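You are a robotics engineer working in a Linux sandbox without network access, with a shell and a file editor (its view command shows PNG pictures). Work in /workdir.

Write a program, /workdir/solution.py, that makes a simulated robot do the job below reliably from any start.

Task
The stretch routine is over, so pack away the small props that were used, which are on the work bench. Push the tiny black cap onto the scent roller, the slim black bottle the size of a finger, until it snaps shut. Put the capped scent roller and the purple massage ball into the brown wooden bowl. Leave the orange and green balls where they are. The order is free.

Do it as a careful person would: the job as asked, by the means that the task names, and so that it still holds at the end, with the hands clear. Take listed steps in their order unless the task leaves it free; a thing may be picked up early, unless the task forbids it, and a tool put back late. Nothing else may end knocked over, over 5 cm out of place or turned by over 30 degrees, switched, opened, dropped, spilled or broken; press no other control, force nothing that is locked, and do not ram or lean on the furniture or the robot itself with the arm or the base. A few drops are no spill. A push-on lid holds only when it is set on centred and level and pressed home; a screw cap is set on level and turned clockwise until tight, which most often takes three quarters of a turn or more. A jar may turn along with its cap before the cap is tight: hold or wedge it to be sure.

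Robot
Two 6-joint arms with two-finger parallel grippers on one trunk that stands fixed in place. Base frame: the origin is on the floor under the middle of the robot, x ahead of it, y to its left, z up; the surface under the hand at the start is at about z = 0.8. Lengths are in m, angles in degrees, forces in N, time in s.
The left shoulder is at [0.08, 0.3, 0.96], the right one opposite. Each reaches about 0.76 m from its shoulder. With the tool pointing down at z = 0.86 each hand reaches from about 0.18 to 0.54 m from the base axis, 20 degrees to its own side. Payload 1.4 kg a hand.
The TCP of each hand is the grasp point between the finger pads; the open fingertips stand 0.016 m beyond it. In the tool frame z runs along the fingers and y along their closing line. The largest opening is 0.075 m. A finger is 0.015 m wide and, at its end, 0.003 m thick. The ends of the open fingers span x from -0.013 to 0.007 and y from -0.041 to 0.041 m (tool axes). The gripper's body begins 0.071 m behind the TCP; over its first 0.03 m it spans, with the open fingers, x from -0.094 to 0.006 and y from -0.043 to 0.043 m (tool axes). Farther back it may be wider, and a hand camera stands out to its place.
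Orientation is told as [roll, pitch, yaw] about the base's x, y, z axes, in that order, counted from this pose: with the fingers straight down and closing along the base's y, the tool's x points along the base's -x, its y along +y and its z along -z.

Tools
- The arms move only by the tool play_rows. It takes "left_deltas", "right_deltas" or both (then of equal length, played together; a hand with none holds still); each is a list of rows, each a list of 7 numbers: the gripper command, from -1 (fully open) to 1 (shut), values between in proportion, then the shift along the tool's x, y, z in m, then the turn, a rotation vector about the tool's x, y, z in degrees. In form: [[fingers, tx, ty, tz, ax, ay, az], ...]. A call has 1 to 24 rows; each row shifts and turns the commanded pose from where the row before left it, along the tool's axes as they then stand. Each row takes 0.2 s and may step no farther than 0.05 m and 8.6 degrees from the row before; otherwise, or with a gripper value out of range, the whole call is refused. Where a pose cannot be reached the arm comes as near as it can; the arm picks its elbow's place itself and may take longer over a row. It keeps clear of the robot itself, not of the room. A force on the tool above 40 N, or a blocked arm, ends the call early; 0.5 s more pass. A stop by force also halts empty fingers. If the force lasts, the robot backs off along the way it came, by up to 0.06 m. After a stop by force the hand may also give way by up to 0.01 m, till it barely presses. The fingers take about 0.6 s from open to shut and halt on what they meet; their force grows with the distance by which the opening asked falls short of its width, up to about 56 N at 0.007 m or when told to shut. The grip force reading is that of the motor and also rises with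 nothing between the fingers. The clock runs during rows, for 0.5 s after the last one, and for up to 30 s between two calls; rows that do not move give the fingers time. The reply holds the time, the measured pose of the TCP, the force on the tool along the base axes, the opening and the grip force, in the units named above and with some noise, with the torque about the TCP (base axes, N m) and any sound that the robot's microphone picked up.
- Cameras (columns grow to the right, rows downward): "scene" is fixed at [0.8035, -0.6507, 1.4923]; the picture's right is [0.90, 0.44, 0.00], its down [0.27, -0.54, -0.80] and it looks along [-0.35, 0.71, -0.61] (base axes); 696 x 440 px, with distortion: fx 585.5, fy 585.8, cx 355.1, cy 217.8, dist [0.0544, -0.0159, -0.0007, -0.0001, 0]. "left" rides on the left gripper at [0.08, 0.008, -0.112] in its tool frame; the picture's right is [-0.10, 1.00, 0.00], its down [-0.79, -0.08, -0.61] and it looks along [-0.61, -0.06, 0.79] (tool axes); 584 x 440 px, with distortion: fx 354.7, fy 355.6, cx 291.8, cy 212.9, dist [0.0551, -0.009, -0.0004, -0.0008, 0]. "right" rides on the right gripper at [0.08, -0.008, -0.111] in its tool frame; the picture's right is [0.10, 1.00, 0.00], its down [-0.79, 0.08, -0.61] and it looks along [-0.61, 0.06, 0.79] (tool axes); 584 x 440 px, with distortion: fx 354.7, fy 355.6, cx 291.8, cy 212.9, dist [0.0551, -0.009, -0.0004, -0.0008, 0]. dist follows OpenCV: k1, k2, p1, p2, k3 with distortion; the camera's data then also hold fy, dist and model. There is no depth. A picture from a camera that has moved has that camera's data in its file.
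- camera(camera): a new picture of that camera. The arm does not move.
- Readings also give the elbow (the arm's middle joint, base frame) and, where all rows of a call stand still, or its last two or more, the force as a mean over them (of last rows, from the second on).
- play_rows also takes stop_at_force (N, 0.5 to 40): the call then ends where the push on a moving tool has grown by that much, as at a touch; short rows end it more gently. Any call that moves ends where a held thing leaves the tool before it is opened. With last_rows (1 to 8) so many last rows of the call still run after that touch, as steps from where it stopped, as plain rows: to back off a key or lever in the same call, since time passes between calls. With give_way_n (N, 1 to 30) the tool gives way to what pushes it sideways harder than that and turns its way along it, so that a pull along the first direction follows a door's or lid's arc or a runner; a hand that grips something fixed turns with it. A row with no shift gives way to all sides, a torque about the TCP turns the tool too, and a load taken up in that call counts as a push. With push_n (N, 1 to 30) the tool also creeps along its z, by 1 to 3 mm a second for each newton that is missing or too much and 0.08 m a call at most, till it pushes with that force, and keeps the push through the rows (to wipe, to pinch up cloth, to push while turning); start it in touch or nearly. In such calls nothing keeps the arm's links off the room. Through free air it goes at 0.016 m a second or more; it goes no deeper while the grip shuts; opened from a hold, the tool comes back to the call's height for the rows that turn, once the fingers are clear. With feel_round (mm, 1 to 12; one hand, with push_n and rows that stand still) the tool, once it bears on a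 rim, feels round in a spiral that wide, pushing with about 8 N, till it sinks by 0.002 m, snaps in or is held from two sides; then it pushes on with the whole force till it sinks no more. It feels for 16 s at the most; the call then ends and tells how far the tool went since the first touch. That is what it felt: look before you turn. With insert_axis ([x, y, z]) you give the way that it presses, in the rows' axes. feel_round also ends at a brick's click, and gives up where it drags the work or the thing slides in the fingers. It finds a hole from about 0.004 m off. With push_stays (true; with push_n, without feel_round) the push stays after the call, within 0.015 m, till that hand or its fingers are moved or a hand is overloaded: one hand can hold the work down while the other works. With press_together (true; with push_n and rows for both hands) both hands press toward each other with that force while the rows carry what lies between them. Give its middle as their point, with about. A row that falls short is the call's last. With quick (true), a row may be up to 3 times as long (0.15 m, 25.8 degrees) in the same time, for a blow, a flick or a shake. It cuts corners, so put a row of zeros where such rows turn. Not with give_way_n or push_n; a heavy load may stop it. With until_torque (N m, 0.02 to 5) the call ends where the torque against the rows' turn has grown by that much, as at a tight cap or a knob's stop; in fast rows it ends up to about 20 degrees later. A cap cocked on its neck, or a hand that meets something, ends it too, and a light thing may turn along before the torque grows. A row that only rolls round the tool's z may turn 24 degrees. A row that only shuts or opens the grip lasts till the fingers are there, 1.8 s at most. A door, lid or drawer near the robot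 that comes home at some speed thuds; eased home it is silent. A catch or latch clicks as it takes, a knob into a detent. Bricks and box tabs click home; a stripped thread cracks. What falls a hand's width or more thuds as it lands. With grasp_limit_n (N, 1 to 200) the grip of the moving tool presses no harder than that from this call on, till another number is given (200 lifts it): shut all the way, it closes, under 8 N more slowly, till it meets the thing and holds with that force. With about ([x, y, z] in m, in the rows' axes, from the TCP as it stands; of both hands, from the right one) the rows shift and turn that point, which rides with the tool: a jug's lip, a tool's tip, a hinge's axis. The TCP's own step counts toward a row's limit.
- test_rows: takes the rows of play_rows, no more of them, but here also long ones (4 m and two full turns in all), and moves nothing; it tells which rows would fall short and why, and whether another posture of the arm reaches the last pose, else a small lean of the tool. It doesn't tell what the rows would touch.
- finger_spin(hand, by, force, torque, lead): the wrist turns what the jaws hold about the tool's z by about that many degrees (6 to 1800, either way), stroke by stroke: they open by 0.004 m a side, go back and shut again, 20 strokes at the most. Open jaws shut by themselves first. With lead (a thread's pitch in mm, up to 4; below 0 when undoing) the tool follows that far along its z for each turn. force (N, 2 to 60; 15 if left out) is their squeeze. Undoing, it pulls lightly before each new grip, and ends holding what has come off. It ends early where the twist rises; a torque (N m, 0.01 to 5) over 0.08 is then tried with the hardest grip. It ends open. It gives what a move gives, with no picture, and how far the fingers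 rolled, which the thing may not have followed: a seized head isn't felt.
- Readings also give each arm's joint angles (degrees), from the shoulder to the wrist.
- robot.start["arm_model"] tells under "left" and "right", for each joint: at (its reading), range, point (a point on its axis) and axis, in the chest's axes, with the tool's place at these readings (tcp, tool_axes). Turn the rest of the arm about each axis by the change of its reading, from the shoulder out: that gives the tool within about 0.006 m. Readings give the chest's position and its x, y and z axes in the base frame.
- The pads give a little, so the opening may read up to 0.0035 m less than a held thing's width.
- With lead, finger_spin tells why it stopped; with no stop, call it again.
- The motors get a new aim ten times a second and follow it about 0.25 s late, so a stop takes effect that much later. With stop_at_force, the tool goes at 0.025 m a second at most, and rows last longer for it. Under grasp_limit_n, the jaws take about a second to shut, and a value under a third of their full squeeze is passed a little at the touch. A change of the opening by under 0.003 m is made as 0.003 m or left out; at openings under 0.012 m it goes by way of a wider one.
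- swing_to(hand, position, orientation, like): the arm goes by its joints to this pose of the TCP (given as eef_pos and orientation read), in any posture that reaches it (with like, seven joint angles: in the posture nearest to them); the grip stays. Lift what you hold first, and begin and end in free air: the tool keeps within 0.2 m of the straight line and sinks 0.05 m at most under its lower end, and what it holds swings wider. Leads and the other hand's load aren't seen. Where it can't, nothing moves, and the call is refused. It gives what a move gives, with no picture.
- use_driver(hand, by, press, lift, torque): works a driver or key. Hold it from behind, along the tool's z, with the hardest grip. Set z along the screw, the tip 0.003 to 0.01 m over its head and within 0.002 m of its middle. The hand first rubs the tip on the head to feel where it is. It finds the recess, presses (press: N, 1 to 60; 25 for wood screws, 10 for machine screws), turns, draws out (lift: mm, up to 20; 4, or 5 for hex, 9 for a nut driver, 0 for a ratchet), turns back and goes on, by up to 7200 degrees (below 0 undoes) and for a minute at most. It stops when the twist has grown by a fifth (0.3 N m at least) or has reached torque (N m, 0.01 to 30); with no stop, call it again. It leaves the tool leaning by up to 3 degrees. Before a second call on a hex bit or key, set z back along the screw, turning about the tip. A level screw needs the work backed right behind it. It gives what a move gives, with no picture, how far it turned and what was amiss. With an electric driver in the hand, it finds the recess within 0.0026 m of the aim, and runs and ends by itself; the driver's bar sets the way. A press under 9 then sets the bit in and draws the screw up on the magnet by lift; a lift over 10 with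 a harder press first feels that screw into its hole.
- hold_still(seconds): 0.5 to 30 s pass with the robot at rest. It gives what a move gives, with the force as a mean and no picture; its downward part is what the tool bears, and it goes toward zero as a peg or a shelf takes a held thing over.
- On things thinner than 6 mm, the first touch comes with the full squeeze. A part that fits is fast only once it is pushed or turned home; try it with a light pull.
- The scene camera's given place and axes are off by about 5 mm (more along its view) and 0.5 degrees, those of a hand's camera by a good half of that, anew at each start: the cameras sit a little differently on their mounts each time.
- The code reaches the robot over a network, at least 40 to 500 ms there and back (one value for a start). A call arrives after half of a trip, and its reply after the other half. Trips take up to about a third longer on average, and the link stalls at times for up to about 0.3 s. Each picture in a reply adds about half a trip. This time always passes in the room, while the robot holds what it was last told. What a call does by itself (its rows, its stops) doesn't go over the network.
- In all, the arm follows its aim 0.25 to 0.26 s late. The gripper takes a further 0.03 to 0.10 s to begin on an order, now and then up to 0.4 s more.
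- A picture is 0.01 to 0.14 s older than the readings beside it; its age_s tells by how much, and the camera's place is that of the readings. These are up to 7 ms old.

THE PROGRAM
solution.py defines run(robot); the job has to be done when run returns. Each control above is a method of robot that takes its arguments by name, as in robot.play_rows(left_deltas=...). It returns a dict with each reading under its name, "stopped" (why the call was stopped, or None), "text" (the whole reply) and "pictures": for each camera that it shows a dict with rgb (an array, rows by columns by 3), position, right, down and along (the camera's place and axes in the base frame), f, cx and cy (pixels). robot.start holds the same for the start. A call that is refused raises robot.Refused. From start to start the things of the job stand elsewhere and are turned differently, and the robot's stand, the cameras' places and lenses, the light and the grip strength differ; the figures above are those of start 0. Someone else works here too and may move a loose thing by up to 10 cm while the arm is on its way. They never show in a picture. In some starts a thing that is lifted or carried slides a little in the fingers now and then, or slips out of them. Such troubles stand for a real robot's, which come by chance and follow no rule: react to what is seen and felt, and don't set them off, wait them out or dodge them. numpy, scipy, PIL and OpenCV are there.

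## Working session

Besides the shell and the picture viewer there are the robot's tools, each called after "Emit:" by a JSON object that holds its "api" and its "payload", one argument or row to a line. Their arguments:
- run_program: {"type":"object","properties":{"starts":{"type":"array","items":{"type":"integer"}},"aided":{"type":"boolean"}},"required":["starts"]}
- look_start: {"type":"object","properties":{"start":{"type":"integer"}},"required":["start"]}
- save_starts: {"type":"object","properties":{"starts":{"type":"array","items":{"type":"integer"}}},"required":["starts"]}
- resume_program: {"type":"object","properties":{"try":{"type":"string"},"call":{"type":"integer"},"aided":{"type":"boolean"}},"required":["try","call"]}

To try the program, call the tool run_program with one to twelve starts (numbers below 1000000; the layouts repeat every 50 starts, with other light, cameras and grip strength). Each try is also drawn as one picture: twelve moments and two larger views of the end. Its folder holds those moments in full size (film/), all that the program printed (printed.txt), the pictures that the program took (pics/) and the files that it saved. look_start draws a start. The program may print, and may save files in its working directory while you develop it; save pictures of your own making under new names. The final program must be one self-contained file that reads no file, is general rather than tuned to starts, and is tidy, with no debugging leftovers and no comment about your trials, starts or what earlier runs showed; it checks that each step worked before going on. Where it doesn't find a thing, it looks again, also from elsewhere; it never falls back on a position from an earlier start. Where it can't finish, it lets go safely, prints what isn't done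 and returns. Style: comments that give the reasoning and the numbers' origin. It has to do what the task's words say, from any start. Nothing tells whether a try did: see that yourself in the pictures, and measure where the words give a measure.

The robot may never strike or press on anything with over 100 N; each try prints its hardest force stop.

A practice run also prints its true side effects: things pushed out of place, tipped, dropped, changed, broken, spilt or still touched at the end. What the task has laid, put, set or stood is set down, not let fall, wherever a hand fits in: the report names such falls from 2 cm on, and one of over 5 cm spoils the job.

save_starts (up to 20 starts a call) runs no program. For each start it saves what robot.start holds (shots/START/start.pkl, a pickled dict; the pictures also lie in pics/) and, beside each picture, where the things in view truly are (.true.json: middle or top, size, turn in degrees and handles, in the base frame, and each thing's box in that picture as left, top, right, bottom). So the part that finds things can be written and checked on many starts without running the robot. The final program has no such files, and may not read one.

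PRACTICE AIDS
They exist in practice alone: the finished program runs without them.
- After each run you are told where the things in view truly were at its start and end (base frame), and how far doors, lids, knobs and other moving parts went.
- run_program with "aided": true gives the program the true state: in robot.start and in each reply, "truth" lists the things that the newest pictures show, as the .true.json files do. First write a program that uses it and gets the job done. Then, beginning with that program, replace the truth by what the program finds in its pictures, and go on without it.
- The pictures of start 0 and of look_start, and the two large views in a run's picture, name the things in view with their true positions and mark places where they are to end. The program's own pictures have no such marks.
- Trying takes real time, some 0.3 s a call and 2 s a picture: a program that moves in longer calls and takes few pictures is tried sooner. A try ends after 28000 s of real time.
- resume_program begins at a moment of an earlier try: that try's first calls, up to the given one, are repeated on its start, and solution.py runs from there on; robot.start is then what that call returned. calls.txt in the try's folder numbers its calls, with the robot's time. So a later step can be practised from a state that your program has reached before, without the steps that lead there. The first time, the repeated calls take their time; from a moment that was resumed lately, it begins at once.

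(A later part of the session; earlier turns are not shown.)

Emit:
{"api": "run_program", "payload": {
  "starts": [9,11,23,2],
  "aided": true
}}

```text
start 9: the program crashed; ended at 62 s after 37 calls; force stops 1, the hardest at 172 N; side effects: oil roller/cap is still touched; picture: runs/011_start9/film.png
truly, at the start (base frame, m): scent roller middle [0.677, -0.167, 0.824], turned -176.0 degrees; massage ball middle [0.419, 0.014, 0.831], turned -99.0 degrees; ball bowl middle [0.731, 0.143, 0.828], turned 140.0 degrees; roller cap middle [0.5, -0.17, 0.81], turned 0.0 degrees; add key middle [0.631, -0.355, 0.859], slid to -0.0 (shut 0.0, open 0.002); hold timer middle [0.625, -0.395, 0.829], turned -90.0 degrees; start key middle [0.631, -0.395, 0.859], slid to -0.0 (shut 0.0, open 0.002); clear key middle [0.631, -0.435, 0.859], slid to -0.0 (shut 0.0, open 0.002); strap ring middle [0.597, -0.495, 0.802], turned 0.0 degrees; sponge middle [0.725, -0.375, 0.816]; yoga block middle [0.715, 0.435, 0.838], turned -9.0 degrees; mat spray trigger middle [0.81, -0.369, 0.98], turned to -0.0 degrees (shut 0.0, open 20.0)
truly, at the end (base frame, m): scent roller middle [0.699, -0.056, 0.807], turned -61.0 degrees; massage ball middle [0.419, 0.014, 0.831], turned -99.0 degrees; ball bowl middle [0.731, 0.143, 0.828], turned 140.0 degrees; roller cap middle [0.621, -0.179, 0.813], turned -1.0 degrees; hold timer middle [0.625, -0.395, 0.829], turned -90.0 degrees; start key middle [0.631, -0.395, 0.859], slid to -0.0 (shut 0.0, open 0.002); sponge middle [0.725, -0.375, 0.816]; clear key middle [0.631, -0.435, 0.859], slid to -0.0 (shut 0.0, open 0.002); mat spray middle [0.84, -0.365, 0.912], turned 8.0 degrees; mat spray trigger middle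 [0.81, -0.369, 0.98], turned to -0.0 degrees (shut 0.0, open 20.0); strap ring middle [0.597, -0.495, 0.802], turned 0.0 degrees; massage ball middle [0.98, -0.112, 0.831], turned 0.0 degrees; stretch strap middle [0.781, -0.549, 0.819], its own corners [[0.618, -0.515, 0.802], [0.811, -0.57, 0.801], [0.811, -0.57, 0.841], [0.618, -0.475, 0.802]], 21% lying open; massage ball middle [0.98, 0.008, 0.831], turned 0.0 degrees; yoga block middle [0.715, 0.435, 0.838], turned -9.0 degrees
truly, parts that move: add key slides from 0 (shut) to 2 (open) mm: -0 at the start, -0 to -0 on the way, -0 at the end; start key slides from 0 (shut) to 2 (open) mm: -0 at the start, -0 to -0 on the way, -0 at the end; clear key slides from 0 (shut) to 2 (open) mm: -0 at the start, -0 to -0 on the way, -0 at the end; mat spray trigger turns from 0 (shut) to 20 (open) degrees: -0 at the start, -0 to -0 on the way, -0 at the end
Traceback (most recent call last):
  File "solution.py", line 1536, in run
    try: _run(_Proxy(robot))
         ~~~~^^^^^^^^^^^^^^^
  File "solution.py", line 1494, in run
    job.cap_roller()
    ~~~~~~~~~~~~~~^^
  File "solution.py", line 1402, in cap_roller
    if self.seat_cap(arm) and self.press_cap(arm):
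                              ~~~~~~~~~~~~~~^^^^^
  File "solution.py", line 1450, in press_cap
    arm.play([rest - force * sink / arm.STIFFNESS] * 3)
    ~~~~~~~~^^^^^^^^^^^^^^^^^^^^^^^^^^^^^^^^^^^^^^^^^^^
  File "solution.py", line 1082, in play
    raise Setback(f"the {self.side} arm stopped: {self.reply['stopped']}")
<run_path>.Setback: the right arm stopped: stopped in row 3 (right hand): the force on the tool passed its limit at 172 N (the readings are from after the stop); the commanded pose is now the measured one

start 11: the program crashed; ended at 113 s after 58 calls; force stops 0; side effects: none; picture: runs/011_start11/film.png
truly, at the start (base frame, m): scent roller middle [0.422, -0.17, 0.824], turned 0.0 degrees; massage ball middle [0.475, -0.031, 0.831], turned 173.0 degrees; ball bowl middle [0.422, 0.18, 0.828], turned 0.0 degrees; roller cap middle [0.45, -0.17, 0.81], turned 0.0 degrees; add key middle [0.581, -0.355, 0.859], slid to -0.0 (shut 0.0, open 0.002); start key middle [0.581, -0.395, 0.859], slid to -0.0 (shut 0.0, open 0.002); hold timer middle [0.575, -0.395, 0.829], turned -90.0 degrees; strap ring middle [0.547, -0.495, 0.802], turned 0.0 degrees; sponge middle [0.675, -0.375, 0.816]; yoga block middle [0.665, 0.435, 0.838], turned -9.0 degrees; stretch strap middle [0.731, -0.549, 0.819], its own corners [[0.568, -0.515, 0.802], [0.761, -0.57, 0.801], [0.761, -0.57, 0.841], [0.568, -0.475, 0.802]], 21% lying open; massage ball middle [0.802, -0.14, 0.831], turned 0.0 degrees
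truly, at the end (base frame, m): scent roller middle [0.51, -0.139, 0.807], turned -66.0 degrees; massage ball middle [0.475, -0.031, 0.831], turned 173.0 degrees; ball bowl middle [0.422, 0.18, 0.828], turned 0.0 degrees; roller cap middle [0.536, -0.128, 0.807], turned -66.0 degrees; clear key middle [0.581, -0.435, 0.859], slid to -0.0 (shut 0.0, open 0.002); strap ring middle [0.547, -0.495, 0.802], turned 0.0 degrees; start key middle [0.581, -0.395, 0.859], slid to -0.0 (shut 0.0, open 0.002); hold timer middle [0.575, -0.395, 0.829], turned -90.0 degrees; add key middle [0.581, -0.355, 0.859], slid to -0.0 (shut 0.0, open 0.002); sponge middle [0.675, -0.375, 0.816]; massage ball middle [0.802, -0.02, 0.831], turned 0.0 degrees
truly, parts that move: add key slides from 0 (shut) to 2 (open) mm: -0 at the start, -0 to -0 on the way, -0 at the end; start key slides from 0 (shut) to 2 (open) mm: -0 at the start, -0 to -0 on the way, -0 at the end; middle bench drawer slides from 0 (shut) to 360 (open) mm: 0 at the start, 0 to 0 on the way, 0 at the end; clear key slides from 0 (shut) to 2 (open) mm: -0 at the start, -0 to -0 on the way, -0 at the end
Traceback (most recent call last):
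  File "solution.py", line 1536, in run
    try: _run(_Proxy(robot))
         ~~~~^^^^^^^^^^^^^^^
  File "solution.py", line 1497, in run
    job.pack(CAPPED)
    ~~~~~~~~^^^^^^^^
  File "solution.py", line 1480, in pack
    raise Setback(f"the {kind.name} is out of reach")
<run_path>.Setback: the capped scent roller is out of reach

start 23: the program crashed; ended at 330 s after 179 calls; force stops 0; side effects: oil roller/cap is still touched; picture: runs/011_start23/film.png
truly, at the start (base frame, m): scent roller middle [0.667, -0.082, 0.824], turned 50.0 degrees; massage ball middle [0.48, -0.039, 0.831], turned -168.0 degrees; ball bowl middle [0.586, 0.121, 0.828], turned 99.0 degrees; roller cap middle [0.45, -0.17, 0.81], turned 0.0 degrees; add key middle [0.581, -0.355, 0.859], slid to -0.0 (shut 0.0, open 0.002); start key middle [0.581, -0.395, 0.859], slid to -0.0 (shut 0.0, open 0.002); hold timer middle [0.575, -0.395, 0.829], turned -90.0 degrees; clear key middle [0.581, -0.435, 0.859], slid to -0.0 (shut 0.0, open 0.002); strap ring middle [0.547, -0.495, 0.802], turned 0.0 degrees; sponge middle [0.675, -0.375, 0.816]; yoga block middle [0.665, 0.435, 0.838], turned -9.0 degrees; mat spray trigger middle [0.76, -0.369, 0.98], turned to -0.0 degrees (shut 0.0, open 20.0); mat spray middle [0.79, -0.365, 0.912], turned 8.0 degrees; stretch strap middle [0.731, -0.549, 0.819], its own corners [[0.568, -0.515, 0.802], [0.761, -0.57, 0.801], [0.761, -0.57, 0.841], [0.568, -0.475, 0.802]], 21% lying open
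truly, at the end (base frame, m): scent roller middle [0.567, 0.315, 0.894], turned -5.0 degrees; massage ball middle [0.48, -0.039, 0.831], turned -168.0 degrees; ball bowl middle [0.586, 0.121, 0.828], turned 99.0 degrees; roller cap middle [0.566, 0.288, 0.904], turned -31.0 degrees; yoga block middle [0.665, 0.435, 0.838], turned -9.0 degrees; clear key middle [0.581, -0.435, 0.859], slid to -0.0 (shut 0.0, open 0.002); strap ring middle [0.547, -0.495, 0.802], turned 0.0 degrees; start key middle [0.581, -0.395, 0.859], slid to -0.0 (shut 0.0, open 0.002); hold timer middle [0.575, -0.395, 0.829], turned -90.0 degrees; add key middle [0.581, -0.355, 0.859], slid to -0.0 (shut 0.0, open 0.002); sponge middle [0.675, -0.375, 0.816]
truly, parts that move: add key slides from 0 (shut) to 2 (open) mm: -0 at the start, -0 to -0 on the way, -0 at the end; start key slides from 0 (shut) to 2 (open) mm: -0 at the start, -0 to -0 on the way, -0 at the end; clear key slides from 0 (shut) to 2 (open) mm: -0 at the start, -0 to -0 on the way, -0 at the end; mat spray trigger turns from 0 (shut) to 20 (open) degrees: -0 at the start, -0 to -0 on the way, -0 at the end; left bench drawer slides from 0 (shut) to 360 (open) mm: 0 at the start, 0 to 0 on the way, 0 at the end
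Traceback (most recent call last):
  File "solution.py", line 1536, in run
    try: _run(_Proxy(robot))
         ~~~~^^^^^^^^^^^^^^^
  File "solution.py", line 1497, in run
    job.pack(CAPPED)
    ~~~~~~~~^^^^^^^^
  File "solution.py", line 1485, in pack
    if not self.approach(arm, BOWL, planner, (0.07, 0.015, 0.0)):
           ~~~~~~~~~~~~~^^^^^^^^^^^^^^^^^^^^^^^^^^^^^^^^^^^^^^^^
  File "solution.py", line 1291, in approach
    raise Setback(f"the {kind.name} was not where it had seemed to be")
<run_path>.Setback: the bowl was not where it had seemed to be

start 2: the program crashed; ended at 205 s after 101 calls; force stops 0; side effects: oil roller is still touched; oil roller/cap is still touched; picture: runs/011_start2/film.png
truly, at the start (base frame, m): scent roller middle [0.569, -0.041, 0.824], turned 87.0 degrees; massage ball middle [0.531, 0.078, 0.831], turned 38.0 degrees; ball bowl middle [0.692, 0.273, 0.828], turned 9.0 degrees; add key middle [0.581, -0.305, 0.859], slid to -0.0 (shut 0.0, open 0.002); start key middle [0.581, -0.345, 0.859], slid to -0.0 (shut 0.0, open 0.002); hold timer middle [0.575, -0.345, 0.829], turned -90.0 degrees; roller cap middle [0.45, -0.12, 0.81], turned 0.0 degrees; clear key middle [0.581, -0.385, 0.859], slid to -0.0 (shut 0.0, open 0.002); strap ring middle [0.547, -0.445, 0.802], turned 0.0 degrees; sponge middle [0.675, -0.325, 0.816]; yoga block middle [0.665, 0.485, 0.838], turned -9.0 degrees; middle bench drawer middle [0.5, 0.05, 0.668], slid to 0.0 (shut 0.0, open 0.36); mat spray trigger middle [0.76, -0.319, 0.98], turned to -0.0 degrees (shut 0.0, open 20.0); stretch strap middle [0.731, -0.499, 0.819], its own corners [[0.568, -0.465, 0.802], [0.761, -0.52, 0.801], [0.761, -0.52, 0.841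], [0.568, -0.425, 0.802]], 21% lying open; mat spray middle [0.79, -0.315, 0.912], turned 8.0 degrees
truly, at the end (base frame, m): scent roller middle [0.544, 0.404, 0.88], turned -169.0 degrees; massage ball middle [0.531, 0.078, 0.831], turned 38.0 degrees; ball bowl middle [0.692, 0.273, 0.828], turned 9.0 degrees; roller cap middle [0.545, 0.43, 0.892], turned 146.0 degrees; yoga block middle [0.665, 0.485, 0.838], turned -9.0 degrees; strap ring middle [0.547, -0.445, 0.802], turned 0.0 degrees; clear key middle [0.581, -0.385, 0.859], slid to -0.0 (shut 0.0, open 0.002); start key middle [0.581, -0.345, 0.859], slid to -0.0 (shut 0.0, open 0.002); hold timer middle [0.575, -0.345, 0.829], turned -90.0 degrees; add key middle [0.581, -0.305, 0.859], slid to -0.0 (shut 0.0, open 0.002); yoga block middle [0.922, 0.488, 0.838], turned 84.0 degrees; sponge middle [0.675, -0.325, 0.816]; right bench drawer middle [0.5, -0.697, 0.668], slid to 0.0 (shut 0.0, open 0.36); left bench drawer middle [0.5, 0.797, 0.668], slid to 0.0 (shut 0.0, open 0.36); middle bench drawer middle [0.5, 0.05, 0.668], slid to 0.0 (shut 0.0, open 0.36)
truly, parts that move: add key slides from 0 (shut) to 2 (open) mm: -0 at the start, -0 to -0 on the way, -0 at the end; start key slides from 0 (shut) to 2 (open) mm: -0 at the start, -0 to -0 on the way, -0 at the end; clear key slides from 0 (shut) to 2 (open) mm: -0 at the start, -0 to -0 on the way, -0 at the end; middle bench drawer slides from 0 (shut) to 360 (open) mm: 0 at the start, 0 to 0 on the way, 0 at the end; mat spray trigger turns from 0 (shut) to 20 (open) degrees: -0 at the start, -0 to -0 on the way, -0 at the end; left bench drawer slides from 0 (shut) to 360 (open) mm: 0 at the start, 0 to 0 on the way, 0 at the end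; right bench drawer slides from 0 (shut) to 360 (open) mm: 0 at the start, 0 to 0 on the way, 0 at the end
Traceback (most recent call last):
  File "solution.py", line 1536, in run
    try: _run(_Proxy(robot))
         ~~~~^^^^^^^^^^^^^^^
  File "solution.py", line 1497, in run
    job.pack(CAPPED)
    ~~~~~~~~^^^^^^^^
  File "solution.py", line 1485, in pack
    if not self.approach(arm, BOWL, planner, (0.07, 0.015, 0.0)):
           ~~~~~~~~~~~~~^^^^^^^^^^^^^^^^^^^^^^^^^^^^^^^^^^^^^^^^
  File "solution.py", line 1291, in approach
    raise Setback(f"the {kind.name} was not where it had seemed to be")
<run_path>.Setback: the bowl was not where it had seemed to be
```

```bash
cd /workdir && cat src/10_head.py src/60_arm.py
```

```text
"""Cap the scent roller, then put it and the purple massage ball into the wooden bowl.

The motors' readings are degrees off and the cap has about a millimetre of play on the
roller's neck, so each hand works from its own camera: matching the bench's wood grain
from picture to picture gives the camera's true pose, and the things are measured against
that. Lengths are in m; angles are in radians unless a name or comment says degrees.
"""
import itertools
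from collections import namedtuple

import cv2
import numpy as np
from scipy.spatial.transform import Rotation

BENCH_Z = 0.8
UP = np.array([0.0, 0.0, 1.0])

# The things' sizes; a length runs along the axis that is upright when the thing stands.
Kind = namedtuple("Kind", "name radius length")
ROD_RADIUS = 0.0068
CAP = Kind("cap", ROD_RADIUS, 0.021)
ROLLER = Kind("scent roller", ROD_RADIUS, 0.042)    # up to its shoulder
NECK = Kind("neck", 0.0045, 0.006)                  # the metal tip, which the cap swallows
CAPPED = Kind("capped scent roller", ROD_RADIUS, ROLLER.length + CAP.length)
BALL = Kind("purple ball", 0.0315, 0.063)
BOWL = Kind("bowl", 0.091, 0.057)
BOWL_FLOOR = 0.006
BOWL_INSIDE = [0.05, 0.075, 0.085], [BOWL_FLOOR, 0.028, BOWL.length]    # radii and heights

FULL_GAP = 0.075
ROW_TIME = 0.2

# Things are sought in the stretch of bench that the arms can reach, and a little beyond.
SEARCH_X = (0.15, 0.95)
SEARCH_Y = (-0.55, 0.55)


class Setback(Exception):
    """A step did not work out; the job looks at the bench afresh and goes on from there."""


def unit(v):
    return v / np.linalg.norm(v, axis=-1, keepdims=True)


def turn(rotvec):
    return cv2.Rodrigues(np.asarray(rotvec, float))[0]


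def rotvec(matrix):
    return Rotation.from_matrix(matrix).as_rotvec()


def flat_distance(a, b):
    return np.linalg.norm((np.asarray(a) - b)[..., :2], axis=-1)


def at_height(point, height):
    return np.array([point[0], point[1], BENCH_Z + height])


def level(angles):
    """Level unit vectors at these angles from the base's x."""
    return np.stack([np.cos(angles), np.sin(angles), np.zeros_like(angles)], axis=-1)


def grid(xs, ys, height):
    """Points at a height over the bench, indexed by x and then y."""
    x, y = np.meshgrid(xs, ys, indexing="ij")
    return np.stack([x, y, np.full_like(x, BENCH_Z + height)], axis=-1)


def in_search_area(point):
    return SEARCH_X[0] < point[0] < SEARCH_X[1] and SEARCH_Y[0] < point[1] < SEARCH_Y[1]


def circle(count):
    return np.arange(count) * 2 * np.pi / count


TOOL_DOWN = np.diag([-1.0, 1.0, -1.0])


def attitude(heading, pitch):
    """Tool axes with a level closing line, the fingers leaning `pitch` towards `heading`."""
    return turn(UP * heading) @ turn([0.0, -pitch, 0.0]) @ TOOL_DOWN


class Thing:
    """A thing at a place. `axis` points to its top."""

    def __init__(self, kind, centre, axis=UP):
        self.kind, self.centre, self.axis = kind, np.asarray(centre, float), axis

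    @classmethod
    def standing(cls, kind, place):
        return cls(kind, at_height(place, kind.length / 2))

    @property
    def foot(self):
        return self.centre - self.axis * self.kind.length / 2

    @property
    def top(self):
        return self.centre + self.axis * self.kind.length / 2

    @property
    def stands(self):
        return abs(self.axis[2]) > 0.9

    def seen_from(self, position, axes):
        """The thing in the axes of a tool at this pose."""
        return Thing(self.kind, (self.centre - position) @ axes, self.axis @ axes)

    def carried_to(self, position, axes):
        """The reverse of `seen_from`."""
        return Thing(self.kind, position + axes @ self.centre, axes @ self.axis)

    def surface(self):
        """Rings of points on a rod or the ball."""
        ring = level(circle(12))[:, :2] @ np.linalg.svd([self.axis])[2][1:]
        along = np.linspace(-1, 1, 7)
        width = np.ones_like(along)
        if self.kind is BALL:
            along, width = np.sin(along * np.pi / 2), np.cos(along * np.pi / 2)
        return np.vstack([self.centre + a * self.kind.length / 2 * self.axis
                          + w * self.kind.radius * ring for a, w in zip(along, width)])


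# ---------------------------------------------------------------- kinematics

class Chain:
    """One arm's kinematics as its motors read them."""

    JOINTS = [0, 1, 3, 4, 5, 6]     # the third of the seven readings is a dummy

    def __init__(self, model, chest):
        self.home = np.radians(model["at"])[self.JOINTS]
        self.low, self.high = np.radians(model["range"])[self.JOINTS].T
        self.points = np.array(model["point"])[self.JOINTS] + chest
        self.axes = unit(np.array(model["axis"])[self.JOINTS])
        self.home_position = np.array(model["tcp"]) + chest
        self.home_axes = Rotation.from_matrix(np.array(model["tool_axes"]).T).as_matrix()

        foot, shoulder, elbow, fourth, fifth, sixth = self.points
        wrist = sixth + self.axes[5] * ((fifth - sixth) @ self.axes[5])
        links = np.diff([shoulder, elbow, fourth, wrist], axis=0)
        self.lengths = np.linalg.norm(links, axis=1)
        self.wrist = (wrist - self.home_position) @ self.home_axes
        self.shoulder = flat_distance(shoulder, foot), shoulder[2] - foot[2]
        self.straight_elbow = self.home[2] - np.arccos(unit(links[0]) @ unit(links[1]))

    def forward(self, q):
        """The tool's position and axes, and the Jacobian (shift over turn)."""
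        rot, shift, axes, points = np.eye(3), np.zeros(3), [], []
        for axis, point, angle in zip(self.axes, self.points, q - self.home):
            axes.append(rot @ axis)
            points.append(rot @ point + shift)
            rot = rot @ turn(axis * angle)
            shift = points[-1] - rot @ point
        position = rot @ self.home_position + shift
        jacobian = np.vstack([np.cross(axes, position - np.array(points)).T, np.array(axes).T])
        return position, rot @ self.home_axes, jacobian

    def inverse(self, position, axes):
        """The joint angles for poses (any number at once), and whether each can be reached.

        The first joint swings the arm's plane through the wrist, where the last two axes
        meet. Those two and the sum of the three parallel joints are then Euler angles, and
        shoulder and elbow follow from the cosine rule.
        """
        wrist = position + axes @ self.wrist - self.points[0]
        heading = np.arctan2(wrist[..., 1], wrist[..., 0])
        ahead, left, up = (np.einsum("...i,...ij->j...", direction, axes @ TOOL_DOWN)
                           for direction in (level(heading), level(heading + np.pi / 2), UP))
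        dip = np.arctan2(ahead[2], up[2])
        upper, fore, hand = self.lengths
        out = np.hypot(wrist[..., 0], wrist[..., 1]) + hand * np.sin(dip) - self.shoulder[0]
        rise = wrist[..., 2] + hand * np.cos(dip) - self.shoulder[1]
        bend = np.arccos(np.clip((out ** 2 + rise ** 2 - upper ** 2 - fore ** 2)
                                 / (2 * upper * fore), -1, np.cos(np.radians(10))))
        shoulder = np.arctan2(out, rise) - np.arctan2(fore * np.sin(bend),
                                                      upper + fore * np.cos(bend))
        elbow = bend + self.straight_elbow
        mirror = self.axes[0, 2]    # the left arm counts its sideways joints the other way
        q = np.stack([mirror * heading, shoulder, elbow, np.pi + dip - shoulder - elbow,
                      np.arccos(np.clip(-mirror * left[2], -1, 1)),
                      -mirror * np.arctan2(left[0], left[1])], axis=-1)
        # A pose only counts as reached with room left for corrections and for pushing.
        room = np.minimum(q - self.low, self.high - q).min(axis=-1)
        return (np.clip(q, self.low, self.high),
                (room > np.radians(4)) & (bend > np.radians(22)))


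# ---------------------------------------------------------------- moving an arm

class Arm:
    """One arm, moved in true coordinates."""

    # Measured on these arms: friction leaves each joint this far short of its command, and
    # a joint gives this many N m for each radian that the command lies beyond it.
    LAG = np.radians([0.12, 0.65, 0.45, 0.3, 0.3, 0.25])
    STIFFNESS = np.array([80.0, 80.0, 80.0, 10.0, 10.0, 10.0])

    def __init__(self, robot, side):
        self.robot, self.side = robot, side
        self.reply = robot.start
        self.chain = Chain(robot.start["arm_model"][side], robot.start["chest position"])
        self.base = self.chain.points[0]
        self.survey = Survey(self.chain, robot.start["pictures"][side])
        self.command = self.chain.home_position, self.chain.home_axes
        self.opening = FULL_GAP
        self.held = None        # in tool axes
        self.seen = None        # what its camera has shown since it last moved
        self._take_in(robot.start["pictures"][side])

    @property
    def gap(self):
        return self.reply[f"{self.side}_finger_gap"]

    @property
    def push(self):
        """The upward force on the tool."""
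        return self.reply.get(f"{self.side}_mean force",
                              self.reply[f"{self.side}_contact_force"])[2]

    @property
    def joints(self):
        """The joint readings, refined by the position reading, which is rounded less."""
        q = np.radians(self.reply[f"{self.side}_joint angles"])[Chain.JOINTS]
        position, _, jacobian = self.chain.forward(q)
        shift = jacobian[:3]
        miss = self.reply[f"{self.side}_eef_pos"] - position
        return q + shift.T @ np.linalg.solve(shift @ shift.T + 0.004 * np.eye(3), miss)

    def pose_at(self, q):
        position, axes = self.survey.tool_pose(q)
        return position + self.slack, self.twist @ axes

    @property
    def pose(self):
        return self.pose_at(self.joints)

    def _take_in(self, picture):
        self.shot = self.survey.add(picture, self.gap)
        # What the picture shows beyond the arm's model is backlash, which stays for a while.
        position, axes = self.survey.tool_in(self.shot)
        modelled, modelled_axes = self.survey.tool_pose(self.joints)
        self.slack, self.twist = position - modelled, axes @ modelled_axes.T
        return self.shot

    def look(self):
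        return self._take_in(self.robot.camera(camera=self.side)["pictures"][self.side])

    def viewpoints(self):
        """The latest shots that were taken from different places."""
        shots = []
        for shot in reversed(self.survey.shots):
            if all(np.linalg.norm(shot.origin - other.origin) > 0.03 for other in shots):
                shots.append(shot)
        return shots[:8]

    def heading(self, point):
        return np.arctan2(point[1] - self.base[1], point[0] - self.base[0])

    def joints_for(self, position, axes):
        return self.survey.joints_for(position - self.slack, self.twist.T @ axes)

    def strain(self, positions, axes):
        """How awkward poses are: 1 for a lean of 35 degrees or the like, endless out of reach."""
        q, reached = self.joints_for(positions, axes)
        lean = np.degrees(np.arccos(np.clip(-axes[..., 2, 2], -1, 1)))
        sideways, roll = np.degrees(q[..., 4]) - 90, np.degrees(q[..., 5])
        return np.where(reached, (lean / 35) ** 2 + (sideways / 30) ** 2 + (roll / 80) ** 2, np.inf)

    def play(self, commands, **options):
        """Command these joint angles, a row each."""
        poses = [self.chain.forward(q)[:2] for q in commands]
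        grip = float(np.clip(1 - 2 * self.opening / FULL_GAP, -1, 1))
        rows = []
        position, axes = self.command
        for goal, goal_axes in poses:
            parts = 1 + int(max(np.linalg.norm(goal - position) / 0.048,
                                np.linalg.norm(rotvec(axes.T @ goal_axes)) / np.radians(8.4)))
            for left in range(parts, 0, -1):
                # The robot keeps four decimals of a row; rounding alike keeps us in step.
                row = np.round(np.r_[(goal - position) @ axes,
                                     np.degrees(rotvec(axes.T @ goal_axes))] / left, 4)
                position, axes = position + axes @ row[:3], axes @ turn(np.radians(row[3:]))
                rows.append([grip, *row.tolist()])
        self.command, self.seen = (position, axes), None
        for first in range(0, len(rows), 24):
            self.reply = self.robot.play_rows(**{f"{self.side}_deltas": rows[first:first + 24]},
                                              **options)
            if self.reply["stopped"]:
                self.command = self.chain.forward(self.joints)[:2]
                raise Setback(f"the {self.side} arm stopped: {self.reply['stopped']}")

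    def follow(self, goals):
        """Lead the joints through these readings, each command ahead by the joint's lag."""
        at = command = self.joints
        commands = []
        for q in goals:
            moving = np.abs(q - at) > 0.3 * self.LAG
            command = np.where(moving, q + self.LAG * np.sign(q - at), command)
            at = np.where(moving, q, at)
            commands.append(np.clip(command, self.chain.low, self.chain.high))
        self.play(commands + commands[-1:])

    def move(self, *waypoints, speed=0.05):
        """Go in straight lines through (position, axes) waypoints, at most `speed` m a second.

        The move is eased in and out, as the soft arm would swing past a sudden stop.
        """
        poses = [self.pose, *waypoints]
        legs = [(b[0] - a[0], rotvec(a[1].T @ b[1])) for a, b in itertools.pairwise(poses)]
        ends = np.cumsum([0.0] + [max(np.linalg.norm(shift), 0.25 * np.linalg.norm(swing), 1e-6)
                                  for shift, swing in legs])
        times = np.linspace(0, 1, 5 + int(1.5 * ends[-1] / (ROW_TIME * speed)))[1:]
        goals = []
        for at in np.interp(ends[-1] * times ** 2 * (3 - 2 * times), ends, range(len(ends))):
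            k = min(int(at), len(legs) - 1)
            goals.append(self.joints_for(poses[k][0] + (at - k) * legs[k][0],
                                         poses[k][1] @ turn((at - k) * legs[k][1]))[0])
        self.follow(goals)
        trace('   moved', ((self.pose[0] - poses[-1][0]) * 1e3).round(1), 'q', np.degrees(self.joints).round(), 'F', self.push)  # DEV

    def shift(self, by, speed=0.05):
        position, axes = self.pose
        self.move((position + by, axes), speed=speed)

    def set_gap(self, opening, **options):
        self.opening = opening
        self.play([self.chain.inverse(*self.command)[0]] * 2, **options)
```

```bash
cd /workdir && cat src/70_job.py
```

```text
# ---------------------------------------------------------------- the job

class Job:
    """Decides each step from what was last seen, so that any mishap only costs another round."""

    MIDDLE = np.array([0.5, -0.08, BENCH_Z])    # within easy reach of both arms
    STEEPEST_PUSH = np.radians(47)

    def __init__(self, robot):
        self.robot = robot
        self.arms = [Arm(robot, side) for side in ("left", "right")]
        self.parked = set()
        self.rods = [CAP, ROLLER]
        self.things = {}
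        self.notice_scene(robot.start["pictures"]["scene"])

    # -- seeing

    def in_bowl(self, thing):
        return BOWL in self.things and flat_distance(thing.centre, self.things[BOWL].centre) < 0.065

    def notice(self, shot):
        """Note where a shot shows the things that no hand holds, and return those."""
        held = [arm.held.kind for arm in self.arms if arm.held]
        seen = {BOWL: find_bowl(shot), BALL: None if BALL in held else find_ball(shot)}
        loose = [kind for kind in self.rods if kind not in held]
        for kind in loose:
            if kind in self.things:
                rod, on_edges = fit_rod(shot, self.things[kind], reaches=(10, 6, 3, 2, 2))
                trace('   track', kind.name, round(on_edges, 2))  # DEV
                if on_edges > 0.65:
                    seen[kind] = rod
        if not all(kind in seen for kind in loose):
            seen = find_rods(shot, loose) | seen
        seen = {kind: thing for kind, thing in seen.items() if thing}
        self.things |= seen
        trace_seen(seen)  # DEV
        return seen

    def notice_scene(self, picture=None):
        self.scene = Shot(picture or self.robot.camera(camera="scene")["pictures"]["scene"])
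        for arm in self.arms:
            position, axes = arm.pose
            self.scene.hide(position + 1.1 * hand_points(arm.gap) @ axes.T)
        return self.notice(self.scene)

    def look(self, arm):
        if arm.seen is None:
            shot = arm.look()
            if arm.held:
                self.check_hold(arm)
            arm.seen = self.notice(shot)
        return arm.seen

    def view(self, arm, point, aside=0.0):
        """Look at a point from above and before it, with the hand `aside` to its left."""
        heading, distance = arm.heading(point), flat_distance(point, arm.base)
        # The camera looks 38 degrees ahead of the fingers; leaning them gains reach.
        pitch = np.interp(distance, [0.5, 0.8], np.radians([0, 25]))
        radius = np.interp(distance, [0.3, 0.5, 0.8], [0.22, 0.41, 0.53])
        position = at_height(arm.base + radius * level(heading + aside / distance), 0.14)
        self.travel(arm, position, attitude(heading + aside / distance, pitch),
                    None if arm.held else FULL_GAP)
        return self.look(arm)

    def locate(self, arm, kind):
        """Measure a thing with this arm's camera, searching for it if need be."""
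        trace('locate', arm.side, kind.name)  # DEV
        # A held thing blocks the middle of the picture.
        sides = [0.09, -0.09] if arm.held else [0.0, 0.12, -0.12]
        for aside in sides:
            if kind in self.things and kind in self.view(arm, self.things[kind].centre, aside):
                return self.things[kind]
            self.notice_scene()
        for y in np.sign(arm.base[1]) * np.array([0.35, 0.15, -0.05, -0.25]):
            for x in (0.35, 0.65):
                if kind in self.view(arm, [x, y, 0.0]) or (
                        kind in self.notice_scene()
                        and kind in self.view(arm, self.things[kind].centre, sides[0])):
                    return self.things[kind]
        self.things.pop(kind, None)
        raise Setback(f"the {kind.name} is nowhere to be seen")

    def check_hold(self, arm):
        """Follow a held rod as it slides in the fingers."""
        if arm.gap < arm.held.kind.radius:
            raise Setback(f"the {arm.held.kind.name} slipped out")
        trace_held(arm)  # DEV

    # -- moving

    def relief(self, arm, *without):
        held = [other.held.kind for other in self.arms if other.held]
        return Relief([thing for kind, thing in self.things.items()
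                       if kind not in (*without, *held)], arm.viewpoints())

    def other(self, arm):
        return self.arms[arm is self.arms[0]]

    def nearest_arm(self, *kinds):
        places = [self.things[kind].centre for kind in kinds if kind in self.things]
        return min(self.arms, key=lambda arm: flat_distance(places or self.MIDDLE, arm.base).max())

    def park(self, arm):
        if arm not in self.parked:
            outward = 0.5 * np.sign(arm.base[1])
            self._go(arm, at_height(arm.base + 0.28 * level(outward), 0.15),
                     attitude(outward, 0.0), FULL_GAP)
            self.parked.add(arm)

    def travel(self, arm, position, axes, opening=None):
        self.park(self.other(arm))
        self.parked.discard(arm)
        self._go(arm, position, axes, opening)

    def _go(self, arm, position, axes, opening):
        """Rise, swing over by the joints and come straight down on a pose.

        An empty hand stays above all props; a load is carried no higher than it must be.
        """
        start, start_axes = arm.pose
        first, last = arm.joints, arm.joints_for(position, axes)[0]
        steps = 2 + int(max(flat_distance(start, position) / 0.02,
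                            np.abs(last - first).max() / 0.1))
        positions, attitudes = (np.array(column) for column in zip(
            *[arm.pose_at(q) for q in np.linspace(first, last, steps)]))
        points = hand_points(arm.gap)
        if arm.held:
            points = np.vstack([points, arm.held.surface()])
        needed = positions[:, 2] + 0.016 + self.relief(arm).intrusion(positions, attitudes,
                                                                      points)[:, -1]
        if not arm.held and flat_distance(start, position) > 0.03:
            needed = np.maximum(needed, BENCH_Z + 0.085 - (attitudes[:, 2] @ points.T).min(axis=1))
        # Start to climb early, as the arm cuts corners.
        apart = flat_distance(positions[:, None], positions)
        positions[:, 2] = np.maximum(positions[:, 2],
                                     (needed - np.maximum(apart - 0.02, 0.0)).max(axis=1))
        if positions[0, 2] > start[2] + 0.003:
            arm.move((positions[0], start_axes), speed=0.07)
        if opening is not None:
            arm.opening = opening
        arm.move(*zip(positions[1:], attitudes[1:]), speed=0.16 if arm.held else 0.22)
        if np.linalg.norm(positions[-1] - position) > 0.003:
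            arm.move((position, axes), speed=0.07)

    def approach(self, arm, kind, planner, heights):
        """Come down to the pose that `planner` finds at a thing, by way of these heights over it.

        The thing is measured anew before each step down. If it has been moved, all starts
        over. Returns the plan as last corrected, or None if the planner has none.
        """
        seen = self.look(arm)
        for _ in range(5):
            thing = seen.get(kind) or self.locate(arm, kind)
            plan = planner(thing)
            trace('approach', arm.side, kind.name, plan and (plan.position * 1e3, plan.cost))  # DEV
            if not plan:
                return None
            self.travel(arm, plan.position + UP * heights[0], plan.axes,
                        None if arm.held else open_gap(plan.width))
            for height in heights[1:]:
                seen = self.look(arm)
                if (kind not in seen or seen[kind].stands != thing.stands
                        or flat_distance(seen[kind].centre, thing.centre) > 0.008):
                    break
                position = plan.position + seen[kind].centre - thing.centre
                arm.move((position + UP * height, plan.axes), speed=0.04)
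            else:
                return plan._replace(position=position)
        raise Setback(f"the {kind.name} was not where it had seemed to be")

    # -- handling

    def pick(self, arm, kind, onward=lambda held: 0.0):
        """Take hold of a thing. False if this arm has no grasp that suits `onward`."""
        def planner(thing):
            return plan_grasp(arm, self.relief(arm, kind), thing, onward)

        grasp = self.approach(arm, kind, planner, (0.07 if kind is BALL else 0.04, 0.006, 0.0))
        if not grasp:
            return False
        # The cap must not slip under the push; the others only have their weight to bear.
        arm.set_gap(grasp.width + 0.005)
        arm.set_gap(0.0, grasp_limit_n={CAP: 45, BALL: 15}.get(kind, 30))
        trace('closed', arm.gap)  # DEV
        if not 0.75 * grasp.width < arm.gap < grasp.width + 0.003:
            raise Setback(f"the fingers missed the {kind.name}")
        thing = self.things[kind]
        shot = arm.look()
        if kind is not BALL:
            thing = fit_rod(shot, thing)[0]
        arm.held = thing.seen_from(*arm.pose)
        trace('held', arm.held.centre * 1e3, arm.held.axis)  # DEV
        trace_held(arm)  # DEV
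        return True

    def let_go(self, arm):
        """Open the fingers a little and lift them straight off."""
        if arm.held:
            self.things[arm.held.kind] = arm.held.carried_to(*arm.pose)
            trace_held(arm)  # DEV
        arm.held = None
        arm.set_gap(release_gap(max(arm.gap, 2 * ROD_RADIUS)))
        position, axes = arm.pose
        lowest = position[2] + (hand_points(arm.gap) @ axes[2]).min()
        arm.shift(UP * max(BENCH_Z + 0.085 - lowest, 0.0))

    def free_spots(self, arm, kind):
        """Bare spots of bench with room all round, the nearest to the middle first."""
        relief = self.relief(arm, kind)
        bare = relief.bare | (sample(self.scene.bench, self.scene.project(Relief.CELLS)) > 0)
        bare = cv2.morphologyEx(bare.astype(np.uint8), cv2.MORPH_CLOSE, np.ones((15, 15)))
        room = cv2.distanceTransform(bare * (relief.layers[..., 0] == 0), cv2.DIST_L2, 3)
        spots, room = Relief.CELLS[::10, ::10], room[::10, ::10] * Relief.CELL
        # The floor beyond the bench's edge has the wood's colour, but where a thing stands
        # there is bench.
        good = (room > 0.045) & (spots[..., 0] > min(t.centre[0] for t in self.things.values()))
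        costs = flat_distance(spots, self.MIDDLE) + 2 * np.maximum(0.1 - room, 0.0)
        return spots[good][np.argsort(costs[good])]

    def stand(self, arm, spot):
        """Stand the held rod on a spot of the bench."""
        for height in (0.016, 0.004, -0.001):
            plan = plan_stand(arm, self.relief(arm), arm.held, [spot])
            if not plan:
                raise Setback(f"no room to stand the {arm.held.kind.name}")
            if height > 0.01:
                self.travel(arm, plan.position + UP * height, plan.axes)
            else:
                arm.move((plan.position + UP * height, plan.axes), speed=0.03)
            self.look(arm)
        self.let_go(arm)

    def restand(self, arm, kind, spot):
        """Take a rod, however it stands or lies, and stand it on a spot."""
        trace('restand', arm.side, kind.name, spot)  # DEV
        relief = self.relief(arm, kind)
        if not self.pick(arm, kind, lambda held: cost_of(plan_stand(arm, relief, held, [spot]))):
            raise Setback(f"the {kind.name} is out of reach")
        self.stand(arm, spot)

    def grasp_for_bowl(self, held):
        """A rod can only be laid flat if it is held across the fingers."""
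        return 0.0 if held.kind is BALL else 20 * held.axis[2] ** 2

    def handover_spot(self, arm, kind):
        """A spot from which the other arm can take a thing to the bowl."""
        taker, relief = self.other(arm), self.relief(arm, kind)
        spots = self.free_spots(arm, kind)[:40:2]
        if not len(spots):
            raise Setback("no bare spot on the bench")
        costs = [cost_of(plan_grasp(taker, relief, Thing.standing(kind, spot), self.grasp_for_bowl))
                 + 0.1 * rank + (cost_of(plan_stand(arm, relief, arm.held, [spot + 0.02 * UP]))
                                 if arm.held else 0.0)
                 for rank, spot in enumerate(spots)]
        trace('handover', np.array(costs), spots[np.argmin(costs)])  # DEV
        return spots[np.argmin(costs)]

    # -- capping

    def cap_roller(self):
        arm = self.nearest_arm(CAP, ROLLER)
        roller, cap = self.locate(arm, ROLLER), self.locate(arm, CAP)
        for rod in (roller, cap):
            if not rod.stands:
                return self.restand(arm, rod.kind, self.free_spots(arm, rod.kind)[0])
        relief = self.relief(arm, CAP, ROLLER)

        def push_cost(held):
            if held.axis[2] > -np.cos(self.STEEPEST_PUSH):
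                return np.inf
            # A centimetre of reach is kept in hand for what the next pictures may correct.
            top = self.things[ROLLER].top
            return 2 * cost_of(plan_stand(arm, relief, held,
                                          [top + 0.01 * level(arm.heading(top))]))

        if not self.pick(arm, CAP, push_cost):
            far = max((roller, cap), key=lambda rod: flat_distance(rod.centre, arm.base))
            return self.restand(arm, far.kind, self.free_spots(arm, far.kind)[0])
        for _ in range(6):
            if self.seat_cap(arm) and self.press_cap(arm):
                return self.stand(arm, self.handover_spot(arm, CAPPED))
        raise Setback("the cap would not go on")

    def seat_cap(self, arm):
        """Lower the held cap over the roller's neck. False if it came to rest on top of it."""
        def planner(roller):
            return roller.stands and plan_stand(arm, self.relief(arm, ROLLER), arm.held,
                                                [roller.top])

        def off():
            roller = self.look(arm).get(ROLLER)
            miss = roller and arm.held.carried_to(*arm.pose).foot - roller.top
            trace('  off', roller and miss * 1e3)  # DEV
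            return miss

        def aim(height, speed):
            axes = upright(arm.held, plan.axes)
            arm.move((self.things[ROLLER].top + UP * height - axes @ arm.held.foot, axes),
                     speed=speed)

        hover = NECK.length + 0.004
        plan = self.approach(arm, ROLLER, planner, (0.025, hover))
        if not plan:
            raise Setback("the roller cannot be capped where it is")
        for _ in range(5):
            miss = off()
            if miss is None or np.linalg.norm(miss[:2]) > 0.008:
                return False
            if np.linalg.norm(miss[:2]) < 0.0008:
                break
            aim(hover, 0.02)
        for height in (0.004, 0.0):
            aim(height, 0.01)
            miss = off()
            if miss is None or np.linalg.norm(miss[:2]) > 0.008:
                break
            if miss[2] < 0.0035:
                return True
        arm.shift(UP * 0.012)
        return False

    def press_cap(self, arm):
        """Push the seated cap home; True if the roller then hangs from it."""
        rest = arm.joints
        _, axes, jacobian = arm.chain.forward(rest)
        sink = (jacobian[:3] + np.cross(jacobian[3:].T, axes @ arm.held.foot).T)[2]
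        for force in range(4, 37, 4):
            arm.play([rest - force * sink / arm.STIFFNESS] * 3)
            trace('  press', force, arm.push, (arm.chain.forward(arm.joints)[0] - arm.chain.forward(rest)[0]) * 1e3, np.degrees(arm.joints - rest), tr('roller cap'), tr('scent roller'))  # DEV
            if "snap" in str(arm.reply.get("heard")):
                break
        arm.play([rest - part * force * sink / arm.STIFFNESS for part in (0.75, 0.5, 0.25, 0, 0)])
        self.look(arm)  # DEV
        arm.shift(UP * 0.014, speed=0.03)
        shot = arm.look()
        cap = arm.held.carried_to(*arm.pose)
        capped = Thing(CAPPED, cap.centre - cap.axis * ROLLER.length / 2, cap.axis)
        capped, hanging = fit_rod(shot, capped, np.diag([0.002] * 3 + [0.03] * 3))
        _, standing = fit_rod(shot, self.things[ROLLER])
        trace('  lifted', hanging, standing, tr('roller cap'), tr('scent roller'))  # DEV
        if hanging < 0.4 or standing > hanging:
            return False
        arm.held = capped.seen_from(*arm.pose)
        self.rods = [CAPPED]
        self.things = {kind: self.things[kind] for kind in (BALL, BOWL) if kind in self.things}
        self.things[CAPPED] = capped
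        return True

    # -- packing

    def pack(self, kind):
        """Put a thing into the bowl, or else bring it to where the bowl's arm can take it."""
        arm = self.nearest_arm(BOWL)
        self.locate(arm, BOWL)
        if self.in_bowl(self.locate(arm, kind)):
            return
        if not self.pick(arm, kind, self.grasp_for_bowl):
            raise Setback(f"the {kind.name} is out of reach")

        def planner(bowl):
            return plan_lay(arm, self.relief(arm), arm.held, spots_in(bowl))

        if not self.approach(arm, BOWL, planner, (0.07, 0.015, 0.0)):
            raise Setback("the bowl is out of reach")
        self.look(arm)  # DEV
        self.let_go(arm)
        self.view(arm, self.things[BOWL].centre)


def run(robot):
    job = Job(robot)
    job.cap_roller()
    if CAP in job.rods:
        job.cap_roller()
    job.pack(CAPPED)
    job.pack(BALL)
    for arm in job.arms:
        job.park(arm)
```

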